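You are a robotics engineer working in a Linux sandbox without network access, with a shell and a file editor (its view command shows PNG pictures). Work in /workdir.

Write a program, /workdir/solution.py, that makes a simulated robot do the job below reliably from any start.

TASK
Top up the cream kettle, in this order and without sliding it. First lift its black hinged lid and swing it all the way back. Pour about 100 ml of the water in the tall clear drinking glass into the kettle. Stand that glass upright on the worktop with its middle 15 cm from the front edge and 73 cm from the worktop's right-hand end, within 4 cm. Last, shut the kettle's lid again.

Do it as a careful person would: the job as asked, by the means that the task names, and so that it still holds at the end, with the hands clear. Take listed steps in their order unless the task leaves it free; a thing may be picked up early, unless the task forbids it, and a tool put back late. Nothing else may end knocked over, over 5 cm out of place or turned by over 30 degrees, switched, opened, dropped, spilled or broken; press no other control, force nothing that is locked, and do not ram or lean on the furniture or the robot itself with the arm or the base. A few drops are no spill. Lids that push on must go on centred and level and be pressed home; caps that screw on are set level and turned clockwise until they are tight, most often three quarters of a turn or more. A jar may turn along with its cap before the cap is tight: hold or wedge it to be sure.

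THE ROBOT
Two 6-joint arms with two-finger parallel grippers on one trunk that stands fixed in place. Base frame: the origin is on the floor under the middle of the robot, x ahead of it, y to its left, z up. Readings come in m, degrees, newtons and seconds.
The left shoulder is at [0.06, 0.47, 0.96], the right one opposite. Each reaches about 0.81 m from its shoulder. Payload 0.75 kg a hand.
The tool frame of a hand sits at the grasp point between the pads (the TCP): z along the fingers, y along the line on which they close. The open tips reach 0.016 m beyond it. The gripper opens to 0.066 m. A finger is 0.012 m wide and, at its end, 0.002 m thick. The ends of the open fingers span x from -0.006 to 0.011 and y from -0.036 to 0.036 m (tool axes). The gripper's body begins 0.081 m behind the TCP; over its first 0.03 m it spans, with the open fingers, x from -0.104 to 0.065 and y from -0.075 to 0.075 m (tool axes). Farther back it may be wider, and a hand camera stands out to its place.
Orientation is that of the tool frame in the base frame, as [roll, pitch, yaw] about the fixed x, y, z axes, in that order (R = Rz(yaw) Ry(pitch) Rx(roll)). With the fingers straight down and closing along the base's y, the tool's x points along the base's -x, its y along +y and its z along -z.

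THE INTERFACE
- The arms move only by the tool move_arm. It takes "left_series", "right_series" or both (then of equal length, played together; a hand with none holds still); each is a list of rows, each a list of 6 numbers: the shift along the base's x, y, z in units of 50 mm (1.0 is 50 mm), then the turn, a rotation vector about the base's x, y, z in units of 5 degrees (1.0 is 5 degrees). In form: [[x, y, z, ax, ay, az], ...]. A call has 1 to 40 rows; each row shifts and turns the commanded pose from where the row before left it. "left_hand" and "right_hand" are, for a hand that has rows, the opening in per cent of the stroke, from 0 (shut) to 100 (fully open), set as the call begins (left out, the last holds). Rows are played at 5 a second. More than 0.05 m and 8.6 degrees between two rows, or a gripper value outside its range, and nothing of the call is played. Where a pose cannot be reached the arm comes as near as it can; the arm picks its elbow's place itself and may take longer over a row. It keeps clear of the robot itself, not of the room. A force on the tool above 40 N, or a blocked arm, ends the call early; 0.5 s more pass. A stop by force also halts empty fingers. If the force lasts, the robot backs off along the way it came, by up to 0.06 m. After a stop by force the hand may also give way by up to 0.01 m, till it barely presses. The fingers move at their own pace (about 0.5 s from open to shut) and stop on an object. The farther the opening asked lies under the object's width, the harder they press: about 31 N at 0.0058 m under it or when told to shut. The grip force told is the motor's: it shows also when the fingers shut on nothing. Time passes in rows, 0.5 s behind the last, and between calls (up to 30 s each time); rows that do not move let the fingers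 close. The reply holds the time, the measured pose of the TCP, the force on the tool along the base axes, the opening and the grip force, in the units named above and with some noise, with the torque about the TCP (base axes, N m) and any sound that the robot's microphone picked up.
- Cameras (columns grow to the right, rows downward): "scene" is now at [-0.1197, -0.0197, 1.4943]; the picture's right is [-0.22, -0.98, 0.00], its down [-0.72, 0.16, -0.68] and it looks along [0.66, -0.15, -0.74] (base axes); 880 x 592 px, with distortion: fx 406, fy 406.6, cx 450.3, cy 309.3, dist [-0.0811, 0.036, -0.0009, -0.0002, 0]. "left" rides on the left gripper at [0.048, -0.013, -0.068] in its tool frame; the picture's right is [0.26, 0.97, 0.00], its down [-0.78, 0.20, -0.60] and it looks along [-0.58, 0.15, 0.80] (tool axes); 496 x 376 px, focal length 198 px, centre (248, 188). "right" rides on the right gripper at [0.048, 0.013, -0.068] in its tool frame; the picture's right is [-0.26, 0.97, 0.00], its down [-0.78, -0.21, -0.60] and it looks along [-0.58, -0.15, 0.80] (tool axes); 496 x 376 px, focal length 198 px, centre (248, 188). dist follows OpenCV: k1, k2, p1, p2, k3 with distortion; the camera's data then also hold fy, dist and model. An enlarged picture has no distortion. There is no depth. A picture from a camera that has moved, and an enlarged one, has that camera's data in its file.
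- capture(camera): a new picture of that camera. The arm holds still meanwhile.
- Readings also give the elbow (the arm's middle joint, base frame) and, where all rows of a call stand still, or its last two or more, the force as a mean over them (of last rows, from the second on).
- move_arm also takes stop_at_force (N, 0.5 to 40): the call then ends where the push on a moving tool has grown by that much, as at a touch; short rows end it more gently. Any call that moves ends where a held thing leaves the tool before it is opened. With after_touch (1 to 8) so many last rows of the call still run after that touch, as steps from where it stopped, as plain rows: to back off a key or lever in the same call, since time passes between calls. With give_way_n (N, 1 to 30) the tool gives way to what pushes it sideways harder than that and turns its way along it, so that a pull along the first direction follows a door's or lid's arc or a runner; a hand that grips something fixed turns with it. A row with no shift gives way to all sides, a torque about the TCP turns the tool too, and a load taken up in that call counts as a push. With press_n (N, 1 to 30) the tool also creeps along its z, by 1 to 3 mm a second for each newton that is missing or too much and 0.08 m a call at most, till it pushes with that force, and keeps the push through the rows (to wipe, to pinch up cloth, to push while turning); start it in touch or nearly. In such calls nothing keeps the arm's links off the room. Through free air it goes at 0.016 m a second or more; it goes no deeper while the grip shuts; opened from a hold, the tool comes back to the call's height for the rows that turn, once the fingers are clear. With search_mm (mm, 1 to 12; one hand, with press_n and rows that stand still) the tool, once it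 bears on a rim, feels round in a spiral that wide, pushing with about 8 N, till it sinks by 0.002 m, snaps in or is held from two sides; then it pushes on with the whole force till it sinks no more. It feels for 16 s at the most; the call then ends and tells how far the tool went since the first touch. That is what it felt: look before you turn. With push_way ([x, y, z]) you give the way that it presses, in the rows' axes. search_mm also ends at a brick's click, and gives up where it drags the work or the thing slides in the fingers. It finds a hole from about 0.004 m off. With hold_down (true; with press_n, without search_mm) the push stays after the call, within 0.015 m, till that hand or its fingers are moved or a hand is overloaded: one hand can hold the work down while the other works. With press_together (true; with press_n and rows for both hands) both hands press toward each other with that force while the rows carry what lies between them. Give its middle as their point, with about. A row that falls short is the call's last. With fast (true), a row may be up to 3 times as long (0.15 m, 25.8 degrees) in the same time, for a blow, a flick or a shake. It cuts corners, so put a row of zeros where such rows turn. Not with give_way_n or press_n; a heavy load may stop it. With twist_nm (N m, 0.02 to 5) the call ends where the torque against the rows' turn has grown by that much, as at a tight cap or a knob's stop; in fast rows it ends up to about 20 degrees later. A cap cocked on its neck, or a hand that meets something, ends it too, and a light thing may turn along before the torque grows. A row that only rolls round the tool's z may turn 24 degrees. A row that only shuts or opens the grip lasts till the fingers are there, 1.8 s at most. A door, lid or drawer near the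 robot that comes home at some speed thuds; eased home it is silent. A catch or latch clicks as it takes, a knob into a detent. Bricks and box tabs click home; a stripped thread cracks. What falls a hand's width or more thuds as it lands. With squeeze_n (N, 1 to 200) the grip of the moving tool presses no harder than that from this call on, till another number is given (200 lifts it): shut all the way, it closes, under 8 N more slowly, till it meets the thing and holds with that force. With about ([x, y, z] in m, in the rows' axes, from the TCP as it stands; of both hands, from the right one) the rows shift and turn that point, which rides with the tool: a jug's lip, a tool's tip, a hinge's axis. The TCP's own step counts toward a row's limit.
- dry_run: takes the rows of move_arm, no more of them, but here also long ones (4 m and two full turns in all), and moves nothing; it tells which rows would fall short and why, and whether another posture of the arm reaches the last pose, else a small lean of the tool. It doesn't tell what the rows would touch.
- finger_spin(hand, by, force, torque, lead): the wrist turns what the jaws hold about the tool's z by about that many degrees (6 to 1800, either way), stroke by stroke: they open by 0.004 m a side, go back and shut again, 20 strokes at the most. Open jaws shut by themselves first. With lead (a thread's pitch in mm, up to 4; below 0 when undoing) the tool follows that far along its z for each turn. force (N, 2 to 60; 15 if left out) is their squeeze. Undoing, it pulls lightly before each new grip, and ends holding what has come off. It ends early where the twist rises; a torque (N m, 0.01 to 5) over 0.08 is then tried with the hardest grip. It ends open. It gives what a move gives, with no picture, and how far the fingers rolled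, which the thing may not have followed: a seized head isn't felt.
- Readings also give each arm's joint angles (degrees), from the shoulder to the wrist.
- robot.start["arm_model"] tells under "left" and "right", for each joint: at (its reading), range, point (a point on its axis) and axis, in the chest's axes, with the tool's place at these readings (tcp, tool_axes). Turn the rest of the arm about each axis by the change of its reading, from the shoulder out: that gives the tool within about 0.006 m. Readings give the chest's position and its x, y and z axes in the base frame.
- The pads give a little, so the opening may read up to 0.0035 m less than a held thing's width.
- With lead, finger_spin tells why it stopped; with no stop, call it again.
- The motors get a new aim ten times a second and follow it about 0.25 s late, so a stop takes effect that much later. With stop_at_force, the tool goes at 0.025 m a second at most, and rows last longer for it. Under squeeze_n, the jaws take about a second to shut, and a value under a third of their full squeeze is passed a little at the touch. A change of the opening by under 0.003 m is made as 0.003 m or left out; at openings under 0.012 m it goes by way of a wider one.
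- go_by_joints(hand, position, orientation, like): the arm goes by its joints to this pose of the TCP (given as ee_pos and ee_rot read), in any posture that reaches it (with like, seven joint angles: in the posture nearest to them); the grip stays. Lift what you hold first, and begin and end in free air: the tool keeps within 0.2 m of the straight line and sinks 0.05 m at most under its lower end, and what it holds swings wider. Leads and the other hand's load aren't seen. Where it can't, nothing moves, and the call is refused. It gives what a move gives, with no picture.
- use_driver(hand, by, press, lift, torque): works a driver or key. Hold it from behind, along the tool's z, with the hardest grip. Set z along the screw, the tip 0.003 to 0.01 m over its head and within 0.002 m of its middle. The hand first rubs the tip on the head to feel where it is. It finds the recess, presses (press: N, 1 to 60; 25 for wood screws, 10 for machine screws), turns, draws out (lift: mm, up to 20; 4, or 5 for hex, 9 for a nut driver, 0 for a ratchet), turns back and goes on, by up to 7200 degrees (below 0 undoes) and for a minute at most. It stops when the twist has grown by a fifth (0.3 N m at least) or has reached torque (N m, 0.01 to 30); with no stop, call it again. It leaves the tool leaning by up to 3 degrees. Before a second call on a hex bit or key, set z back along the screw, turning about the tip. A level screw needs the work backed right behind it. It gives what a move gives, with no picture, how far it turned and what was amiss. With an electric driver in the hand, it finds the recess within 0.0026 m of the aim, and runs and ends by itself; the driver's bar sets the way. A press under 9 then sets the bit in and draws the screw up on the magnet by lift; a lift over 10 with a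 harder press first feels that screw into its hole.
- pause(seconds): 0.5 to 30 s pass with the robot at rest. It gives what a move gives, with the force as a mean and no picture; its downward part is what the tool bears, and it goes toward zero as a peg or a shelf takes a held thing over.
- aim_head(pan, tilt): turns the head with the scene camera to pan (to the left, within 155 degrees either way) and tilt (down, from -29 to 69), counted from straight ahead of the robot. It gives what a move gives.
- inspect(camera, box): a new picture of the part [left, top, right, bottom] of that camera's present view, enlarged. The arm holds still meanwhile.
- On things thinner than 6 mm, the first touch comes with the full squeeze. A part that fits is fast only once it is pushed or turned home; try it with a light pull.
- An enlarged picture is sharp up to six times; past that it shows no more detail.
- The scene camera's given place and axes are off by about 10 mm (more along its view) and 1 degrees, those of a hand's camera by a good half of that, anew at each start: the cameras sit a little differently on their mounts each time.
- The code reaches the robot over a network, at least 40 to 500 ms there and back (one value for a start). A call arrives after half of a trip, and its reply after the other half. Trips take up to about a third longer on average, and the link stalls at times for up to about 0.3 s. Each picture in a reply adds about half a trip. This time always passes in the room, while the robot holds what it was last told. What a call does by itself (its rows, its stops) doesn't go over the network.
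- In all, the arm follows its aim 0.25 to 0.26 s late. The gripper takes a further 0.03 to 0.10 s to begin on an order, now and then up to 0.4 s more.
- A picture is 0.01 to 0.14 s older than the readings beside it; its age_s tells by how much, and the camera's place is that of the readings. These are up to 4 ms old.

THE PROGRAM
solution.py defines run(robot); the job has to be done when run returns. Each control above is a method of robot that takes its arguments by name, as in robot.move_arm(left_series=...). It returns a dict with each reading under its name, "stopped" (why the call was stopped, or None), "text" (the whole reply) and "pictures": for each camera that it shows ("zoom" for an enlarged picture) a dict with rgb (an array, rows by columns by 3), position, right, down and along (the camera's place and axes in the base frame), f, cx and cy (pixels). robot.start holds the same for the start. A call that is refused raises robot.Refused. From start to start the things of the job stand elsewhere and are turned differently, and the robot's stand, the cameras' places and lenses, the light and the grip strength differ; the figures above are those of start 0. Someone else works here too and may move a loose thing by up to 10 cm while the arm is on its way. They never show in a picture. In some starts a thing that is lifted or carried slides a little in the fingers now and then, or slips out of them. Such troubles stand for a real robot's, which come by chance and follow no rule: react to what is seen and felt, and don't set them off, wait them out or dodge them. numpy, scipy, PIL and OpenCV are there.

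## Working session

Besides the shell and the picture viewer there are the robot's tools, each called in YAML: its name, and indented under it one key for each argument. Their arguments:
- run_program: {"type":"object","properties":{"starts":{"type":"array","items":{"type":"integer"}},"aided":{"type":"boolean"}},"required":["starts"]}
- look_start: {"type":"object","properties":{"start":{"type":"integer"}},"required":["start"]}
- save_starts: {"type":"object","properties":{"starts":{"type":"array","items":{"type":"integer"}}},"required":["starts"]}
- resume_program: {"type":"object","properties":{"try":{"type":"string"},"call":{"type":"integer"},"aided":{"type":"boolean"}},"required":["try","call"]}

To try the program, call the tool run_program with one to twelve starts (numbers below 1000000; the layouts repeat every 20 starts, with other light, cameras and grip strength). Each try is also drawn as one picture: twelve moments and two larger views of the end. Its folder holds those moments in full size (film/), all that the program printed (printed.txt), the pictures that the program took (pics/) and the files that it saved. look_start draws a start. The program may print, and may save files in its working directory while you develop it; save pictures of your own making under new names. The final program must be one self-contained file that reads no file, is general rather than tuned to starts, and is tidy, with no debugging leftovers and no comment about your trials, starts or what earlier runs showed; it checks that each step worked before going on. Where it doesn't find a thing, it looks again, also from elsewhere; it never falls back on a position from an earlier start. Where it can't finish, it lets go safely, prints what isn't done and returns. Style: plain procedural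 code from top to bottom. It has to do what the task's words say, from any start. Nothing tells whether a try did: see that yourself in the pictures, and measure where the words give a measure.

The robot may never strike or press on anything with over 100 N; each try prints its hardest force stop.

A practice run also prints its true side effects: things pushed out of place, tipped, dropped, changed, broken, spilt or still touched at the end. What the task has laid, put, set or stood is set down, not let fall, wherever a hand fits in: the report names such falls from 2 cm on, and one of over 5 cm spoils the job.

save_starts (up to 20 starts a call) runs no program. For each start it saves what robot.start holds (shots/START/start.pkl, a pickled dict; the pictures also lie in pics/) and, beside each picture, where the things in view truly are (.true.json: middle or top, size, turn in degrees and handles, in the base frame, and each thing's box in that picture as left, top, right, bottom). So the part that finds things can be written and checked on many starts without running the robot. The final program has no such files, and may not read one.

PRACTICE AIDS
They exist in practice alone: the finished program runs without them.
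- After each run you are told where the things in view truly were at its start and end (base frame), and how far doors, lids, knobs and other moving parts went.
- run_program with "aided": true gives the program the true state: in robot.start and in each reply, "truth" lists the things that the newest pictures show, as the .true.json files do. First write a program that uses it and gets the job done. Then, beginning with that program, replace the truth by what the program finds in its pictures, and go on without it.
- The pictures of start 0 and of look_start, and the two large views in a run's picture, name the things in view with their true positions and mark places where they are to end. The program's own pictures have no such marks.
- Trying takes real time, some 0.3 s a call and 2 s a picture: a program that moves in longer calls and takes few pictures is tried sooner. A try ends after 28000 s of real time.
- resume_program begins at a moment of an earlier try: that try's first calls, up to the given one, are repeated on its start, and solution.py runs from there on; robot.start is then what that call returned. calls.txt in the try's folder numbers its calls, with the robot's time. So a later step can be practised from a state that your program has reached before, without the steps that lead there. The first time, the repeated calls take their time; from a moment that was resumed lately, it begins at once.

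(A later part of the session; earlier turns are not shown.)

```bash
cd /workdir; cat src/a_head.py src/e_move.py
```

```text
"""Tops up the kettle from the tall glass, stands the glass at its place and shuts the lid.

The program looks round, does the one step that is due, and looks round again, so each step is
checked before the next begins and is done anew if it did not work. Things are found by fitting
their outlines to the head camera's pictures; the hand cameras then make good the arms' errors.
The amount of water is set by the glass's tilt and measured by its level once it stands again.
Where one grip cannot bring the glass all the way, it is stood down and taken with another.

Lengths are in metres and angles in degrees. A pose is a place p and a matrix of axes R.
"room" holds what is known about the things, "bot" the robot and what is known about it.
"""
import cv2
import numpy as np
from scipy.optimize import least_squares
from scipy.spatial.transform import Rotation

X, Y, Z = np.eye(3)
HANDS = ("left", "right")
OTHER = {"left": "right", "right": "left"}

# The job
POUR_ML = 100.0
ENOUGH_ML = 85.0
GOAL_FROM_EDGE = 0.15
GOAL_FROM_END = 0.73
WORKTOP_Z = 0.91
PATIENCE = 7  # steps that may break off before the job is given up

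# The kettle, in its own frame: origin under its axis, x toward the handle
RIM_Z = 0.196
MOUTH_R = 0.055
HINGE = np.array([0.0625, 0.0, 0.199])
KNOB = np.array([-0.012, 0.0, 0.2195])
LID_OPEN = 82.0

# The glass
GLASS_H = 0.15
GLASS_R = 0.0315
RIM_R = 0.031
BORE_R = 0.0287
FLOOR_H = 0.013
GRIP_HEIGHT = 0.09
GRIP_PITCH = 20.0
LIFT = 0.03
STREAM_THROW = 0.012
POUR_LAG = 1.0  # degrees of tilt that the water needs to get over the lip

# The arms
SHOULDER = {"left": np.array([0.06, 0.47, 0.96]), "right": np.array([0.06, -0.47, 0.96])}
INWARD = {"left": -1, "right": 1}
UPPER_ARM, FOREARM, WRIST_TO_TCP, ARM_BEND = 0.3059, 0.300, 0.1998, 11.25
FOREARM_R = 0.04
JOINT_LOW = np.array([-175, -104, 2, -175, -105, -175])
JOINT_HIGH = np.array([175, 70, 178, 175, 126, 175])
JOINT_PLAY = np.array([0.14, 0.8, 0.38, 0.15, 0.2, 0.12])  # degrees by which friction holds a joint back
SHOULDER_SAG = 4.0  # degrees for each metre that the wrist is held out

# A grip on the glass: the hand, whether its wrist is bent inward (1) or outward (-1), and the
# wrist's posture. The joints' limits allow no change of grip while the glass is held.
GRIPS = [(hand, way, posture) for hand in HANDS for way in (1, -1) for posture in (0, 1)]
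RELAY_COST = 6.0

DICE = np.random.default_rng(0)


class Trouble(Exception):
    """A step cannot be finished."""


# ---------------------------------------------------------------- geometry

def unit(v):
    v = np.asarray(v, float)
    return v / (np.linalg.norm(v, axis=-1, keepdims=True) + 1e-12)


def rotation(vector):
    """Rotation matrices for rotation vectors in degrees."""
    vector = np.radians(np.asarray(vector, float))
    return Rotation.from_rotvec(vector.reshape(-1, 3)).as_matrix().reshape(vector.shape + (3,))


def turn(axis, degrees):
    return rotation(np.asarray(degrees, float)[..., None] * axis)


def flip(R):
    return np.swapaxes(R, -1, -2)


def turn_between(A, B):
    """The rotation vectors, in degrees, that take the axes A to the axes B."""
    D = B @ flip(A)
    return np.degrees(Rotation.from_matrix(D.reshape(-1, 3, 3)).as_rotvec()).reshape(D.shape[:-1])


def swing_between(a, b):
    """The shortest rotation vector, in degrees, that takes the direction a to the direction b."""
    return unit(np.cross(a, b)) * np.degrees(np.arccos(np.clip(a @ b, -1, 1)))


def apply(R, v):
    return (R @ np.asarray(v, float)[..., None])[..., 0]


def grid(*axes):
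    return np.stack(np.meshgrid(*axes, indexing="ij"), -1).reshape(-1, len(axes))


def bearing(v):
    return np.degrees(np.arctan2(v[..., 1], v[..., 0]))


def tool_axes(azimuth, pitch):
    """Fingers pointing to the azimuth and down by the pitch, with the hand camera on top."""
    return turn(Z, azimuth) @ turn(Y, 90 + np.asarray(pitch)) @ turn(Z, 180)


# ---------------------------------------------------------------- arm model

def arm_pose(hand, q):
    side, q = INWARD[hand], q.T
    swing = turn(Z, side * q[0])
    fore = swing @ turn(Y, q[1] + q[2])
    R = fore @ turn(Z, side * q[3]) @ turn(Y, q[4]) @ turn(Z, side * q[5])
    elbow = SHOULDER[hand] + swing @ turn(Y, q[1] + ARM_BEND) @ Z * UPPER_ARM
    return elbow + fore[..., 2] * FOREARM + R[..., 2] * WRIST_TO_TCP, R


def arm_joints(hand, p, R):
    """Joint angles for both wrist postures, the elbow, the wrist and the reach to spare."""
    side = INWARD[hand]
    wrist = p - R[..., 2] * WRIST_TO_TCP
    w = wrist - SHOULDER[hand]
    spare = UPPER_ARM + FOREARM - np.linalg.norm(w, axis=-1)
    d = UPPER_ARM + FOREARM - np.clip(spare, 1e-4, 0.55)
    swing = bearing(w)
    lean = np.degrees(np.arctan2(np.hypot(w[..., 0], w[..., 1]), w[..., 2])
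                      - np.arccos((UPPER_ARM ** 2 + d ** 2 - FOREARM ** 2) / (2 * UPPER_ARM * d)))
    crook = np.degrees(np.arccos((d ** 2 - UPPER_ARM ** 2 - FOREARM ** 2) / (2 * UPPER_ARM * FOREARM)))
    upper = turn(Z, swing) @ turn(Y, lean)
    W = flip(upper @ turn(Y, crook)) @ R
    bend = np.degrees(np.arccos(np.clip(W[..., 2, 2], -1, 1)))
    q = [np.stack([side * swing, lean - ARM_BEND, crook + ARM_BEND, side * bearing(s * W[..., 2]), s * bend,
                   side * bearing(s * W[..., 2, :] * [-1, 1, 1])], -1) for s in (1, -1)]
    return np.array(q), SHOULDER[hand] + upper[..., 2] * UPPER_ARM, wrist, spare


def displaced(hand, posture, p, R, error):
    """The poses with an error added: degrees for each joint, then a shift and a turn of the whole."""
    p, R = arm_pose(hand, arm_joints(hand, p, R)[0][posture] + error[:6])
    return p + error[6:9], rotation(error[9:]) @ R


def ease(hand, p, R):
    """For paths p[..., step, 3] and both wrist postures: the least margin, in degrees or
    millimetres, to a joint's limit, to the straight wrist and to the reach at which the joints'
    friction begins to read as a hard push. A path that cannot be played gets minus infinity."""
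    q, _, _, spare = arm_joints(hand, p, R)
    q = np.degrees(np.unwrap(np.radians(q), axis=-2))
    margin = np.minimum(np.minimum(q - JOINT_LOW, JOINT_HIGH - q).min(-1), 1.5 * (np.abs(q[..., 4]) - 10))
    return np.where((margin > 2) & (spare > 0.012), np.minimum(margin, 800 * (spare - 0.02)), -np.inf).min(-1)


def hand_balls(opening):
    """Balls (x, y, z, radius) in the tool frame that fill the gripper."""
    finger = [(-.001, .001, .013, .003), (.007, .001, .013, .003), (-.003, .003, 0, .004), (.009, .003, 0, .004),
              (-.006, .005, -.015, .005), (.012, .005, -.015, .005), (-.011, .008, -.03, .007),
              (.017, .008, -.03, .007), (-.016, .012, -.05, .011), (.024, .012, -.05, .011),
              (-.012, .012, -.07, .013), (.02, .012, -.07, .013)]
    balls = [(x, s * (opening / 2 + y), z, r) for s in (1, -1) for x, y, z, r in finger]
    balls += [(x, y, -.096, .019) for x in (-.018, .018) for y in (-.06, -.03, 0, .03, .06)]
    balls += [(-.087, 0, -.116, .031), (-.05, 0, -.125, .022), (.052, 0, -.072, .022),
              (0, 0, -.145, .04), (0, 0, -.2, .045)]
    return np.array(balls)


def loaded_balls(hold):
    """The same for a gripper with the glass in it; hold is the glass's pose in the tool frame."""
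    glass = [(0, 0, z, GLASS_R) for z in (0.035, 0.06, 0.09, 0.115)]
    glass += [(*(turn(Z, a) @ X * 0.026)[:2], z, 0.007) for a in range(0, 360, 45) for z in (0.006, 0.144)]
    glass = np.array(glass)
    glass[:, :3] = hold[0] + glass[:, :3] @ hold[1].T
    return np.vstack([hand_balls(2 * GLASS_R), glass])


def arm_balls(hand, p, R, balls):
    """Middles and radii of the balls that fill the hand and the forearm at these poses."""
    _, elbow, wrist, _ = arm_joints(hand, p, R)
    part = np.array([[0.2], [0.4], [0.6], [0.8]])
    fore = wrist[..., None, :] * (1 - part) + elbow[..., None, :] * part
    middles = np.concatenate([p[..., None, :] + balls[:, :3] @ flip(R), fore], -2)
    return middles.astype(np.float32), np.r_[balls[:, 3], [FOREARM_R] * 4]


# ---------------------------------------------------------------- room model

def to_corner(a, b):
    return np.hypot(np.maximum(a, 0), np.maximum(b, 0)) + np.minimum(np.maximum(a, b), 0)


def to_segment(P, a, b):
    d = np.subtract(b, a)
    t = np.clip((P - a) @ d / (d @ d), 0, 1)
    return np.linalg.norm(P - a - t[..., None] * d, axis=-1)


def to_body(P):
    """Distance from points in the kettle's frame to its body, spout, handle and switch."""
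    d = to_corner(np.hypot(P[..., 0], P[..., 1]) - (0.082 - 0.112 * P[..., 2]), P[..., 2] - RIM_Z)
    for a, b, r in (([-.05, 0, .18], [-.074, 0, .188], .011), ([.06, 0, .177], [.113, 0, .179], .012),
                    ([.123, 0, .168], [.127, 0, .05], .013), ([.04, -.07, .022], [.055, -.1, .022], .018)):
        d = np.minimum(d, to_segment(P, a, b) - r)
    return d


def to_lid(P, angle, with_knob=True):
    cos, sin = np.cos(np.radians(angle)), np.sin(np.radians(angle))
    x, y, z = P[..., 0] - HINGE[0], P[..., 1], P[..., 2] - HINGE[2]
    u, v = x * cos - z * sin + HINGE[0], x * sin + z * cos
    out = np.hypot(u, y)
    dome = 0.009 - 0.006 * np.minimum(out / 0.059, 1) ** 2
    d = to_corner(np.maximum(out - 0.059, -0.038 - u), np.maximum(-0.003 - v, v - dome))
    if with_knob:
        d = np.minimum(d, np.sqrt((u - KNOB[0]) ** 2 + y ** 2 + (v - 0.02) ** 2) - 0.012)
    return d


def to_room(room, P):
    """Distance to the standing glass, the worktop, the crockery at its back and the wall cabinet."""
    back, up = P[..., 0] - room["edge"], P[..., 2] - WORKTOP_Z
    d = np.minimum(to_corner(0.33 - back, up - 0.11), to_corner(0.45 - back, up - 0.3))
    d = np.minimum(d, np.minimum(up + 0.012, to_corner(0.34 - back, 0.48 - up)))
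    if room["glass"] is not None:
        off = P - room["glass"]
        d = np.minimum(d, to_corner(np.hypot(off[..., 0], off[..., 1]) - GLASS_R, off[..., 2] - GLASS_H))
    return d


def in_kettle(room, P):
    return (P - room["kettle"]) @ turn(Z, room["yaw"])


def gaps(room, hand, p, R, balls, others=()):
    """The arm's least distance to everything known, in millimetres, at each pose."""
    P, r = arm_balls(hand, p, R, balls)
    K = in_kettle(room, P)
    d = np.minimum(np.minimum(to_body(K), to_lid(K, room["lid"])), to_room(room, P))
    for middle, radius in others:
        d = np.minimum(d, np.linalg.norm(P - middle, axis=-1) - radius)
    return 1000 * (d - r).min(-1)


# ---------------------------------------------------------------- moving and looking

def call(bot, name, **arguments):
    """Calls the robot, and keeps its readings and what it heard."""
    try:
        reply = getattr(bot["robot"], name)(**arguments)
    except bot["robot"].Refused as refusal:
        raise Trouble(f"{name} was refused: {refusal}") from refusal
    bot["now"] = {**bot["now"], **reply}
    bot["heard"] += "".join(line for line in reply["text"].splitlines() if "heard" in line)
    return reply


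def pose(bot, hand):
    return (np.array(bot["now"][hand + "_ee_pos"]),
            Rotation.from_euler("xyz", bot["now"][hand + "_ee_rot"], degrees=True).as_matrix())


def joints(bot, hand):
    return np.delete(bot["now"][hand + "_joint angles"], 2)


def posture_of(bot, hand):
    return int(joints(bot, hand)[4] < 0)


def width(bot, hand):
    return bot["now"][hand + "_gripper_width"]


def against_friction(bot, hand, p, R):
    """The path with each joint sent ahead by its play wherever it turns back, and by its sag."""
    q, _, wrist, _ = arm_joints(hand, p, R)
    q, held_out = q[posture_of(bot, hand)], np.linalg.norm((wrist - SHOULDER[hand])[:, :2], axis=1)
    p, R, first = p.copy(), R.copy(), bot["play"][hand]
    for k in range(1, len(p)):
        bot["play"][hand] = np.clip(bot["play"][hand] + np.clip((q[k] - q[k - 1]) / 0.03, -1, 1), -1, 1)
        lead = JOINT_PLAY * (bot["play"][hand] - first)
        lead[1] -= SHOULDER_SAG * (held_out[k] - held_out[0])
        plain, ahead = arm_pose(hand, q[k]), arm_pose(hand, q[k] + lead)
        p[k], R[k] = p[k] + ahead[0] - plain[0], ahead[1] @ plain[1].T @ R[k]
    return p, R


def play(bot, hand, p, R, speed, rate, **options):
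    """Takes the tool from where it is through the poses, easing in and out. speed and rate are the
    metres and degrees that a row may have. Returns why it was stopped, or None."""
    here, axes = pose(bot, hand)
    p, R = np.vstack([here, p]), np.concatenate([axes[None], np.reshape(R, (-1, 3, 3))])
    shifts, turns = np.diff(p, axis=0), turn_between(R[:-1], R[1:])
    effort = np.maximum(np.linalg.norm(shifts, axis=1) / speed, np.linalg.norm(turns, axis=1) / rate) + 1e-6
    count = int(effort.sum()) + 3
    pace = np.minimum(np.minimum(np.arange(count) + 1, count - np.arange(count)), 3)
    pace = np.r_[0, pace, [0] * min(count // 5, 3)]
    at = np.interp(np.cumsum(pace) / pace.sum() * effort.sum(), np.cumsum(np.r_[0, effort]), np.arange(len(p)))
    k = np.minimum(at.astype(int), len(shifts) - 1)
    part = (at - k)[:, None]
    P, Q = against_friction(bot, hand, p[k] + part * shifts[k], rotation(part * turns[k]) @ R[k])
    rows = np.hstack([np.diff(P, axis=0) / 0.05, turn_between(Q[:-1], Q[1:]) / 5])
    for first in range(0, len(rows), 40):
        stopped = call(bot, "move_arm", **{hand + "_series": rows[first:first + 40].tolist()}, **options)["stopped"]
        if stopped:
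            bot["play"][hand] = np.array([0, 1, 1, 0, 0, 0.0])
            return stopped
    dbg_move(bot, hand, here, axes, p[-1], R[-1])


def follow(bot, hand, p, R, speed=0.03, rate=6.0):
    """The same for a move that has to reach its end."""
    stopped = play(bot, hand, p, R, speed, rate)
    if stopped:
        raise Trouble(f"the {hand} arm was stopped: {stopped}")
    if np.linalg.norm(pose(bot, hand)[0] - np.reshape(p, (-1, 3))[-1]) > 0.035:
        raise Trouble(f"the {hand} arm did not get where it was sent")


def settle(bot, hand, p, R, within=(3, 3, 3), tries=4, speed=0.012):
    """Goes to the pose, to within so many millimetres along each of the tool's axes."""
    for _ in range(tries):
        here, axes = pose(bot, hand)
        if (1000 * np.abs((p - here) @ R) < within).all() and np.linalg.norm(turn_between(axes, R)) < 1.5:
            break
        follow(bot, hand, p, R, speed, 4.0)


def set_grip(bot, hand, opening):
    call(bot, "move_arm", **{hand + "_series": [[0.0] * 6] * 4, hand + "_hand": opening})


def balls_of(bot, hand):
    """The arm as it stands, as a list of middles and radii."""
    return list(zip(*arm_balls(hand, *pose(bot, hand), hand_balls(width(bot, hand)))))


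def go_by_joints(bot, hand, q):
    p, R = arm_pose(hand, q)
    bot["play"][hand] = np.clip(bot["play"][hand] + q - joints(bot, hand), -1, 1)
    call(bot, "go_by_joints", hand=hand, position=p.tolist(), like=np.insert(q, 2, 0).tolist(),
         orientation=Rotation.from_matrix(R).as_euler("xyz", degrees=True).tolist())


def travel(bot, room, hand, end, posture, opening):
    """Moves an empty hand through free air to the pose. If its wrist has to be set another way for
    that, this is done first with the arm folded; where there is no direct way, by a straight wrist."""
    set_grip(bot, hand, opening)
    wanted = folded(arm_joints(hand, *end)[0][posture])
    if np.abs(wanted - joints(bot, hand))[3:].max() > 60 or wanted[4] * joints(bot, hand)[4] < 0:
        fold(bot, room, hand)
        try:
            go_by_joints(bot, hand, wanted)
        except Trouble:
            dbg('REFUSED', joints(bot, hand), wanted)
            for q in (folded(joints(bot, hand)), wanted):
                go_by_joints(bot, hand, np.r_[q[:4], 8 * np.sign(q[4]), q[5]])
            go_by_joints(bot, hand, wanted)
    fly(bot, room, hand, end)


def fly(bot, room, hand, end):
    p, R = plan_route(room, hand, posture_of(bot, hand), pose(bot, hand), end, hand_balls(width(bot, hand)),
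                      balls_of(bot, OTHER[hand]))
    follow(bot, hand, p[1:], R[1:])


def is_folded(bot, hand):
    return np.abs(folded(joints(bot, hand)) - joints(bot, hand)).max() < 25


def fold(bot, room, hand):
    """Takes an empty hand up and back, clear of the work and of the head camera's view."""
    if not is_folded(bot, hand):
        fly(bot, room, hand, arm_pose(hand, folded(joints(bot, hand))))


def head_picture(bot):
    bot["view"] = remounted(call(bot, "capture", camera="scene")["pictures"]["scene"], bot["head"])
    return bot["view"]


def aim_head(bot, pan, tilt):
    call(bot, "aim_head", pan=float(pan), tilt=float(tilt))
    return head_picture(bot)


def head_zoom(bot, place, reach):
    """An enlarged picture of all within the reach of this place."""
    for _ in range(2):
        view = bot["view"]
        middle, half = project(view, place), reach * pixels_per_metre(view, place[None])
        size = np.array(view["rgb"].shape[1::-1])
        if (middle > half).all() and (middle < size - half).all():
            break
        way = unit(place - view["position"])
        aim_head(bot, bearing(way), np.clip(-np.degrees(np.arcsin(way[2])), -25, 65))
    box = np.r_[np.maximum(middle - half, 0), np.minimum(middle + half, size)]
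    return remounted(call(bot, "inspect", camera="scene", box=[int(v) for v in box])["pictures"]["zoom"], bot["head"])


def hand_picture(bot, hand):
    return from_hand(hand, call(bot, "capture", camera=hand)["pictures"][hand], bot["mount"][hand])


def offset_of(bot, hand, seen, expected):
    """How far the tool's read place lies from its true one, and the turn from its true axes to its
    read ones, given where its camera sees a thing whose true placing is the expected one."""
    turned = axes_of(seen) @ axes_of(expected).T
    here = pose(bot, hand)[0]
    return here - expected[:3] - turned.T @ (here - seen[:3]), turned
```

```bash
cd /workdir; cat src/f_job.py
```

```text
# ---------------------------------------------------------------- the steps of the job

HEAD_POSES = ((-10, 38), (-25, 45), (10, 45), (-15, 28))


def calibrate_hand(bot, hand):
    """Finds how the hand camera is mounted, turning the hand till its fingers show against a light ground."""
    mounts = [hand_mount(hand, bot["robot"].start["pictures"][hand])]
    while mounts[-1][2] < 0.85 and len(mounts) < 4:
        here, R = pose(bot, hand)
        follow(bot, hand, here + Z * 0.01, turn(Z, 25 * INWARD[hand]) @ R)
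        mounts.append(hand_mount(hand, call(bot, "capture", camera=hand)["pictures"][hand]))
    dbg('mount', hand, [((m[0] - nominal_mount(hand)[0]).round(4), round(float(m[2]), 2)) for m in mounts])
    return max(mounts, key=lambda mount: mount[2])


def survey(bot, room):
    """Calibrates the head camera and finds the worktop's corner."""
    cams = [aim_head(bot, *aim) for aim in ((15, 56), (-25, 56), HEAD_POSES[0])]
    bot["head"] = head_mount_error(cams)
    bot["view"] = remounted(cams[2], bot["head"])
    corner = worktop_corner(remounted(cams[1], bot["head"]))
    for aim in HEAD_POSES:
        corner = corner or worktop_corner(aim_head(bot, aim[0] - 10, aim[1] + 15))
    if not corner:
        raise Trouble("the worktop's corner was not found")
    dbg('corner', corner, 'head', bot['head'])
    room.update(edge=corner[0], end=corner[1], eye=bot["view"]["position"])


def views(bot):
    """A new picture, and then more from other head poses for as long as they are asked for."""
    yield head_picture(bot)
    for aim in HEAD_POSES[::-1]:
        yield aim_head(bot, *aim)


def find_kettle(bot, room):
    bot["heard"] = ""
    for view in views(bot):
        for top in likely_places(view, room, jug_shape, RIM_Z, 0.005, 2):
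            zoom = head_zoom(bot, top - Z * 0.05, 0.18)
            x, shown = kettle_in_zoom(zoom, top)
            dbg('kettle', x, shown, pic=(zoom, kettle_shape, x))
            if shown > 0.55:
                room.update(kettle=np.r_[x[:2], WORKTOP_Z], yaw=x[3], lid=min(round(x[6]), LID_OPEN))
                return
    raise Trouble("the kettle was not found")


def find_glass(bot, room):
    for view in views(bot):
        for rim in likely_places(view, room, rim_shape, GLASS_H, 0.002, 3):
            zoom = head_zoom(bot, rim - Z * 0.06, 0.1)
            x, rim_shown = rim_in_zoom(zoom, np.r_[rim, 0, 0, 0, 0], 0.006, 0.5)
            x, water_shown = water_in_zoom(zoom, x, 0.5, (0.02, GLASS_H - FLOOR_H))
            dbg('glass', x, rim_shown, water_shown, volume_at(x[6]), pic=(zoom, glass_shape, x))
            if rim_shown > 0.5 and water_shown > 0.4:
                foot = np.r_[x[:2], WORKTOP_Z]
                room.update(glass=foot, stood=foot, depth=x[6])
                return
    raise Trouble("the glass was not found")


def kettle_placing(room):
    return np.r_[room["kettle"] + Z * RIM_Z, room["yaw"], 0, 0, room["lid"]]


def check_kettle(bot, room, hand):
    """Makes sure that the kettle still stands where it was, and that its lid has not fallen."""
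    expected = kettle_placing(room)
    zoom = without_arms(head_zoom(bot, expected[:3] - Z * 0.05, 0.18), balls_of(bot, hand))
    x, borne_out = fit(zoom, kettle_shape, expected, expected, [0.005] * 3 + [3, 0.4, 0.4, 3], (0.006, 0.003, 0.002))
    dbg('kettle check', x - expected, share(borne_out), share(borne_out[-42:]), pic=({**zoom, 'rgb': zoom['rgb'] * np.where(zoom['mask'][..., None], [1, .5, .5], 1)}, kettle_shape, x))
    shown, moved = np.nanmean(np.r_[borne_out, 1, 1, 1]), np.linalg.norm((x - expected)[:2])
    if shown < 0.33 or moved > 0.008 or "click" in bot["heard"]:
        raise Trouble("the kettle is not as it was")


def arm_error(hand, posture, looks, expected):
    """What has to be added to the arm's read poses so that all its looks show the kettle where it is.
    A look holds the tool's read place and axes, and the kettle's placing as it was seen."""
    p, R, seen, axes = (np.array(part) for part in zip(*[(*look, axes_of(look[2])) for look in looks]))
    spread = np.repeat([0.8, 2.5, 0.005, 0.7], 3)

    def misses(error):
        true_p, true_R = displaced(hand, posture, p, R, error)
        turned = true_R @ flip(R)
        return np.r_[error / spread / 2, (true_p + apply(turned, seen[:, :3] - p) - expected[:3]).ravel() / 0.001,
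                     turn_between(axes_of(expected), turned @ axes).ravel() / 0.6]

    return least_squares(misses, np.zeros(12), loss="soft_l1", x_scale=spread).x


def rehearse_swing(bot, room, hand, option, posture):
    """Takes the open hand backward along the first part of the lid's swing, clear of the kettle,
    and learns the arm's error from looks at the kettle on the way."""
    expected, looks, error = kettle_placing(room), [], np.zeros(12)
    seen = expected
    p, R = aloof(*knob_path(room, option, np.linspace(45, 0, 13)))
    travel(bot, room, hand, (p[0], R[0]), posture, 100)
    check_kettle(bot, room, hand)
    for k in range(0, len(p), 4):
        if k:
            follow(bot, hand, *displaced(hand, posture, p[k - 3:k + 1], R[k - 3:k + 1], -error), 0.012, 4.0)
        cam = hand_picture(bot, hand)
        seen, shown = kettle_from_hand(cam, expected, seen)
        if shown > 0.6:
            looks.append((*pose(bot, hand), seen))
            error = arm_error(hand, posture, looks, expected)
        dbg('knob look', hand, 45 - 3.75 * k, shown, offset_of(bot, hand, seen, expected)[0], turn_between(np.eye(3), offset_of(bot, hand, seen, expected)[1]), joints(bot, hand), pic=(cam, kettle_shape, seen))
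    if shown <= 0.6:
        raise Trouble("the kettle is not where it was")
    dbg('arm error', error, [((displaced(hand, posture, l[0], l[1], error)[0] + displaced(hand, posture, l[0], l[1], error)[1] @ l[1].T @ (l[2][:3] - l[0]) - expected[:3]) * 1000).round(1) for l in looks])
    return error


def open_lid(bot, room):
    """Lifts the lid by its knob and swings it back, in short steps that each make up for the last.
    The arc takes on the lid's true radius and bears lightly on the hinge, so as not to lift the kettle.
    The hand stops just short of the lid's stop, onto which the lid then sinks."""
    hand, option, posture = choose_hand(room, plan_opening)
    error = rehearse_swing(bot, room, hand, option, posture)
    angles = np.r_[0, 2.5, 5, 9, np.linspace(15, LID_OPEN - 1.5, 10)]
    p, R = displaced(hand, posture, *knob_path(room, option, angles), -error)
    settle(bot, hand, p[0], R[0], (2, 1, 2.5))
    set_grip(bot, hand, 0)
    dbg('knob grip', width(bot, hand), (pose(bot, hand)[0] - p[0]) @ R[0] * 1000, option)
    if not 0.017 < width(bot, hand) < 0.03:
        raise Trouble("the lid's knob was missed")
    p = p + R @ ((pose(bot, hand)[0] - p[0]) @ R[0])
    outward = turn(Y, angles) @ unit(KNOB - HINGE) @ turn(Z, room["yaw"]).T
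    for k in range(1, len(p)):
        follow(bot, hand, p[k], R[k], 0.005, 3.0)
        if angles[k] > 20:
            p = p + outward * ((pose(bot, hand)[0] - p[k]) @ outward[k] - 0.0004)
    set_grip(bot, hand, 100)
    room["lid"] = LID_OPEN
    here, R = pose(bot, hand)
    follow(bot, hand, here - R[:, 2] * 0.06 + R[:, 0] * 0.025, R)
    fold(bot, room, hand)


def shut_lid(bot, room):
    """Tips the lid forward with the fingertips, which cannot drag the kettle, till it sinks shut."""
    hand, option, posture = choose_hand(room, plan_shutting)
    p, R = sweep_path(room, option)
    travel(bot, room, hand, (p[0], R[0]), posture, 0)
    check_kettle(bot, room, hand)
    follow(bot, hand, p, R, 0.007)
    room["lid"] = 0
    dbg('shut', hand, option, bot['heard'])
    fold(bot, room, hand)


def azimuth_at(room, grip, foot):
    score, azimuth = (part[grip[2], 0] for part in side_access(room, *grip[:2], foot[None]))
    if not np.isfinite(score):
        raise Trouble("the glass's place is out of reach")
    return azimuth


def take_glass(bot, room, grip):
    """Lines the open fingers up with the standing glass, grips it and lifts it."""
    hand, foot = grip[0], room["glass"]
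    azimuth = azimuth_at(room, grip, foot)
    p, R = side_path(foot, azimuth)
    travel(bot, room, hand, (p[0], R[0]), grip[2], 100)
    expected = np.r_[foot + Z * GLASS_H, 0, 0, 0, room["depth"]]
    seen = expected
    for k, span, lean, least in ((1, 0.033, 4, 0.85), (1, 0.009, 1, 0.5), (2, 0.009, 1, 0.5)):
        cam = hand_picture(bot, hand)
        seen, borne_out = glass_from_hand(cam, np.r_[seen[:6], expected[6]], span, lean)
        off, turned = offset_of(bot, hand, seen, expected)
        dbg('glass look', hand, rings_shown(borne_out), off, turn_between(np.eye(3), turned), seen[6], pic=(cam, glass_shape, seen))
        if rings_shown(borne_out) < least:
            raise Trouble("the glass is not where it was")
        settle(bot, hand, p[k] + off, turned @ R[k], (3, 1, 3), 4 if k == 1 else 2)
    dbg('at glass', (pose(bot, hand)[0] - p[2] - off) @ R[2], bot['now'][hand + '_ft_force'])
    set_grip(bot, hand, 0)
    dbg('glass grip', width(bot, hand), bot['now'][hand + '_grasp_force'])
    if not holds_glass(bot, hand):
        raise Trouble("the glass was missed")
    here, R = pose(bot, hand)
    bot.update(grip=grip, seen=side_hold(), hold=side_hold())
    check_hold(bot, room)
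    bot["hold"] = R.T @ (foot - here), R.T @ turn(Z, azimuth)
    look_at_held_glass(bot, standing=True)
    room["glass"] = None
    follow(bot, hand, here + Z * LIFT, R, 0.008)


def holds_glass(bot, hand):
    return 0.05 < width(bot, hand) < 0.0645


def glass_pose(bot, key="hold"):
    """The held glass's foot and axes. "hold" is how it lies in the tool frame once the head camera
    has made good the arm's error, "seen" how the hand's own camera sees it there."""
    p, R = pose(bot, bot["grip"][0])
    return p + R @ bot[key][0], R @ bot[key][1]


def held_placing(bot, key, depth):
    foot, axes = glass_pose(bot, key)
    return np.r_[foot + axes[:, 2] * GLASS_H, 0, swing_between(Z, axes[:, 2])[:2], depth]


def move_hold(bot, key, old, new):
    """Moves the glass in the tool frame as from one placing to another."""
    (p, R), (foot, axes) = pose(bot, bot["grip"][0]), glass_pose(bot, key)
    swing = rotation(swing_between(axes_of(old)[:, 2], axes_of(new)[:, 2]))
    bot[key] = R.T @ (new[:3] + swing @ (foot - old[:3]) - p), R.T @ swing @ axes


def check_hold(bot, room):
    """Looks at the glass with the hand's camera and allows for a slide in the fingers.
    Returns how far its foot has slid since the last look."""
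    hand, before = bot["grip"][0], bot["seen"][0]
    if not holds_glass(bot, hand):
        raise Trouble("the glass slipped out")
    cam = hand_picture(bot, hand)
    last = held_placing(bot, "seen", room["depth"])
    x = glass_in_fingers(cam, last, pose(bot, hand)[0])
    dbg('in fingers', hand, 0, 0, (x - last) * [1000, 1000, 1000, 1, 1, 1, 1000], width(bot, hand), pic=(cam, glass_shape, x))
    if (np.abs(x - last)[:6] > [0.003] * 3 + [2] * 3).any():
        for key in ("seen", "hold"):
            move_hold(bot, key, last, x)
    return np.linalg.norm(bot["seen"][0] - before)


def look_at_held_glass(bot, standing=False):
    """Measures with the head camera where the upright glass is. Its distance follows from its height
    while it stands, and from the place of its axis if it has slid far unnoticed."""
    hand, expected = bot["grip"][0], held_placing(bot, "hold", 0)
    zoom = without_arms(head_zoom(bot, expected[:3] - Z * 0.04, 0.115), balls_of(bot, hand))
    far_off = (Z, ["hold"]) if standing else (X + Y, ["hold", "seen"])
    for span, least, known, keys in ((0.025, 0.55, Z * standing, ["hold"]), (0.06, 0.7, *far_off)):
        x, shown = rim_in_zoom(zoom, expected, span, 0.1 if standing else 2)
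        sight = x[:3] - zoom["position"]
        x[:3] += sight * ((expected - x)[:3] @ (known * sight)) / (sight @ (known * sight) + 1e-9)
        dbg('held', hand, span, (x - expected)[:3] * 1000, (x - expected)[4:6], shown, pic=(zoom, rim_shape, x))
        if shown > least:
            for key in keys:
                move_hold(bot, key, expected, x)
            return


def carry(bot, room, end):
    """Takes the glass to where this tool pose has it. The hold is checked now and then while the glass
    is low over the worktop, and before and after each stretch on which it is not."""
    hand, (foot, axes) = bot["grip"][0], bot["hold"]
    p, R = plan_route(room, hand, posture_of(bot, hand), pose(bot, hand), end, loaded_balls(bot["hold"]),
                      balls_of(bot, OTHER[hand]), foot)
    feet, axes = p + R @ foot, R @ axes
    low = (feet[:, 2] < WORKTOP_Z + 0.07) & (feet[:, 0] > room["edge"] - GLASS_R)
    legs = np.cumsum(np.linalg.norm(np.diff(p, axis=0), axis=1) * low[1:]) // 0.12 + np.cumsum(low[1:] != low[:-1])
    dbg('carry', (feet - [room['edge'], 0, WORKTOP_Z])[::8].round(2).tolist(), np.unique(legs, return_counts=True)[1])
    for leg in np.unique(legs):
        k = np.flatnonzero(legs == leg) + 1
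        follow(bot, hand, *carrying(bot["hold"], feet[k], axes[k]), 0.02)
        if check_hold(bot, room) > 0.015:
            raise Trouble("the glass has slid in the fingers")
    look_at_held_glass(bot)


def set_down(bot, room):
    """Lowers the glass till the worktop stops it, where that was expected or else twice running, and lets go."""
    hand = bot["grip"][0]
    for again in range(10):
        here, R = pose(bot, hand)
        play(bot, hand, here - Z * 0.019, R, 0.003, 2.0, stop_at_force=7)
        sunk, foot = here[2] - pose(bot, hand)[0][2], glass_pose(bot)[0]
        dbg('down', sunk, foot[2] - WORKTOP_Z, bot['now'][hand + '_ft_force'])
        if abs(foot[2] - WORKTOP_Z) < 0.005 or (again and sunk < 0.003):
            room["glass"] = np.r_[foot[:2], WORKTOP_Z]
            let_go(bot, hand)
            return
    raise Trouble("the glass did not meet the worktop")


def put_glass(bot, room, foot):
    """Stands the glass on the worktop, lets go and takes the hand away."""
    hand = bot["grip"][0]
    axes = turn(Z, azimuth_at(room, bot["grip"], foot))
    carry(bot, room, carrying(bot["hold"], foot + Z * LIFT, axes))
    settle(bot, hand, *carrying(bot["hold"], foot + Z * 0.018, axes), tries=2)
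    look_at_held_glass(bot)
    play(bot, hand, *carrying(bot["hold"], foot + Z * 0.005, axes), 0.004, 2.0, stop_at_force=22)
    dbg('near', pose(bot, hand)[0] - carrying(bot["hold"], foot, axes)[0], bot['now'][hand + '_ft_force'])
    set_down(bot, room)
    fold(bot, room, hand)


def let_go(bot, hand):
    """Opens the hand and draws it straight back."""
    set_grip(bot, hand, 100)
    bot["grip"] = None
    here, R = pose(bot, hand)
    follow(bot, hand, here - turn(Z, bearing(R[:, 2]))[:, 0] * 0.06 + Z * 0.01, R, 0.01)


def poured(room):
    return room["full"] - volume_at(room["depth"])


def pour(bot, room):
    """Tilts the glass over the kettle till only so much can stay in it, and rights it again.
    After a pour that fell short, it aims for somewhat more."""
    hand = bot["grip"][0]
    option = plan_pour(room, bot["grip"], bot["hold"])[1]
    if option is None:
        raise Trouble("the kettle cannot be reached with the glass")
    dbg('pour plan', 0, option)
    carry(bot, room, [part[0] for part in pour_path(room, bot["hold"], option, [0])])
    check_kettle(bot, room, hand)
    tilt = tilt_that_leaves(room["full"] - POUR_ML - (POUR_ML - poured(room)) * room["pours"] / 2) + POUR_LAG
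    brim = min(tilt_that_leaves(volume_at(room["depth"])), tilt) - 6
    try:
        follow(bot, hand, *pour_path(room, bot["hold"], option, np.linspace(0, brim, 20)), 0.02, 5.0)
        follow(bot, hand, *pour_path(room, bot["hold"], option, np.linspace(brim, tilt, 8)), 0.004, 1.0)
        dbg('pouring', tilt, pic=(head_zoom(bot, room['kettle'] + Z * .2, .18), None, None))
        call(bot, "pause", seconds=2.0)
        dbg('tilt', tilt, 'reached', np.degrees(np.arccos(glass_pose(bot)[1][2, 2])), bot['heard'])
        room.update(pours=room["pours"] + 1, depth=depth_of(room["full"] - POUR_ML))
    finally:
        tilt = np.degrees(np.arccos(glass_pose(bot)[1][2, 2]))
        follow(bot, hand, *pour_path(room, bot["hold"], option, np.linspace(tilt, 0, 24)[1:]), 0.02, 5.0)
    check_hold(bot, room)


def next_step(bot, room):
    """Looks round and does what is due. Returns True once nothing is left to do."""
    find_kettle(bot, room)
    find_glass(bot, room)
    room.setdefault("full", volume_at(room["depth"]))
    to_pour = poured(room) < ENOUGH_ML and room["pours"] < 3
    dbg('STEP poured', poured(room), 'lid', room['lid'], 'to goal', room['glass'] - goal_of(room))
    if to_pour and not room["lid"]:
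        open_lid(bot, room)
    elif to_pour and room["lid"] < LID_OPEN - 4:
        shut_lid(bot, room)
    elif to_pour or np.linalg.norm(room["glass"] - goal_of(room)) > 0.02:
        grip, foot = plan_carry(room, to_pour)
        place = plan_carry(room, False, grip)[1] if foot is None else foot
        take_glass(bot, room, grip)
        if foot is None:
            pour(bot, room)
        put_glass(bot, room, place)
    elif room["lid"]:
        shut_lid(bot, room)
    else:
        return True


def nearest_place(bot, room):
    """Where the held glass can soonest be stood."""
    (hand, way, posture), feet = bot["grip"], np.vstack([free_places(room)[0], room["stood"]])
    access = side_access(room, hand, way, feet)[0][posture]
    return feet[(0.003 * access - np.linalg.norm((feet - glass_pose(bot)[0])[:, :2], axis=1)).argmax()]


def clear_hands(bot, room):
    """After a step that broke off: stands a held glass down, as a last resort right where it is,
    and takes both hands out of the way."""
    if bot["grip"] and holds_glass(bot, bot["grip"][0]):
        check_hold(bot, room)
        foot = nearest_place(bot, room)
        if room["troubles"] > PATIENCE and np.linalg.norm((glass_pose(bot)[0] - foot)[:2]) < 0.03:
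            set_down(bot, room)
        else:
            put_glass(bot, room, foot)
    for hand in HANDS:
        if not is_folded(bot, hand):
            let_go(bot, hand)
            dbg('recover', pic=(head_picture(bot), None, None))
            here, R = pose(bot, hand)
            follow(bot, hand, here + Z * np.clip(WORKTOP_Z + 0.26 - here[2], 0.01, 0.16), R, 0.02)
            fold(bot, room, hand)


def left_undone(room):
    if "full" not in room:
        return "nothing was done"
    placed = room["glass"] is not None and np.linalg.norm(room["glass"] - goal_of(room)) < 0.035
    faults = ((poured(room) < ENOUGH_ML, f"only {max(poured(room), 0):.0f} ml are poured"),
              (not placed, "the glass is not at its place"), (room["lid"], "the lid is not shut"))
    return "; ".join(text for wrong, text in faults if wrong)


def run(robot):
    bot = {"robot": robot, "now": robot.start, "heard": "", "head": np.zeros(6), "grip": None,
           "play": {hand: np.zeros(6) for hand in HANDS}}
    room = {"lid": 0.0, "glass": None, "pours": 0, "troubles": 0}
    for steps_left in range(20, -1, -1):
        try:
            if "mount" not in bot:
                survey(bot, room)
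                bot["mount"] = {hand: calibrate_hand(bot, hand) for hand in HANDS}
            if "kettle" in room:
                clear_hands(bot, room)
            if not steps_left or room["troubles"] > PATIENCE or next_step(bot, room):
                break
        except Trouble as trouble:
            dbg('TROUBLE', trouble, pic=(head_picture(bot), None, None))
            print(f"Trying again: {trouble}.")
            room["troubles"] += 1
            if room["troubles"] > PATIENCE + 3:
                break
    print(f"Not finished: {left_undone(room)}." if left_undone(room) else f"Done: {poured(room):.0f} ml poured.")
```

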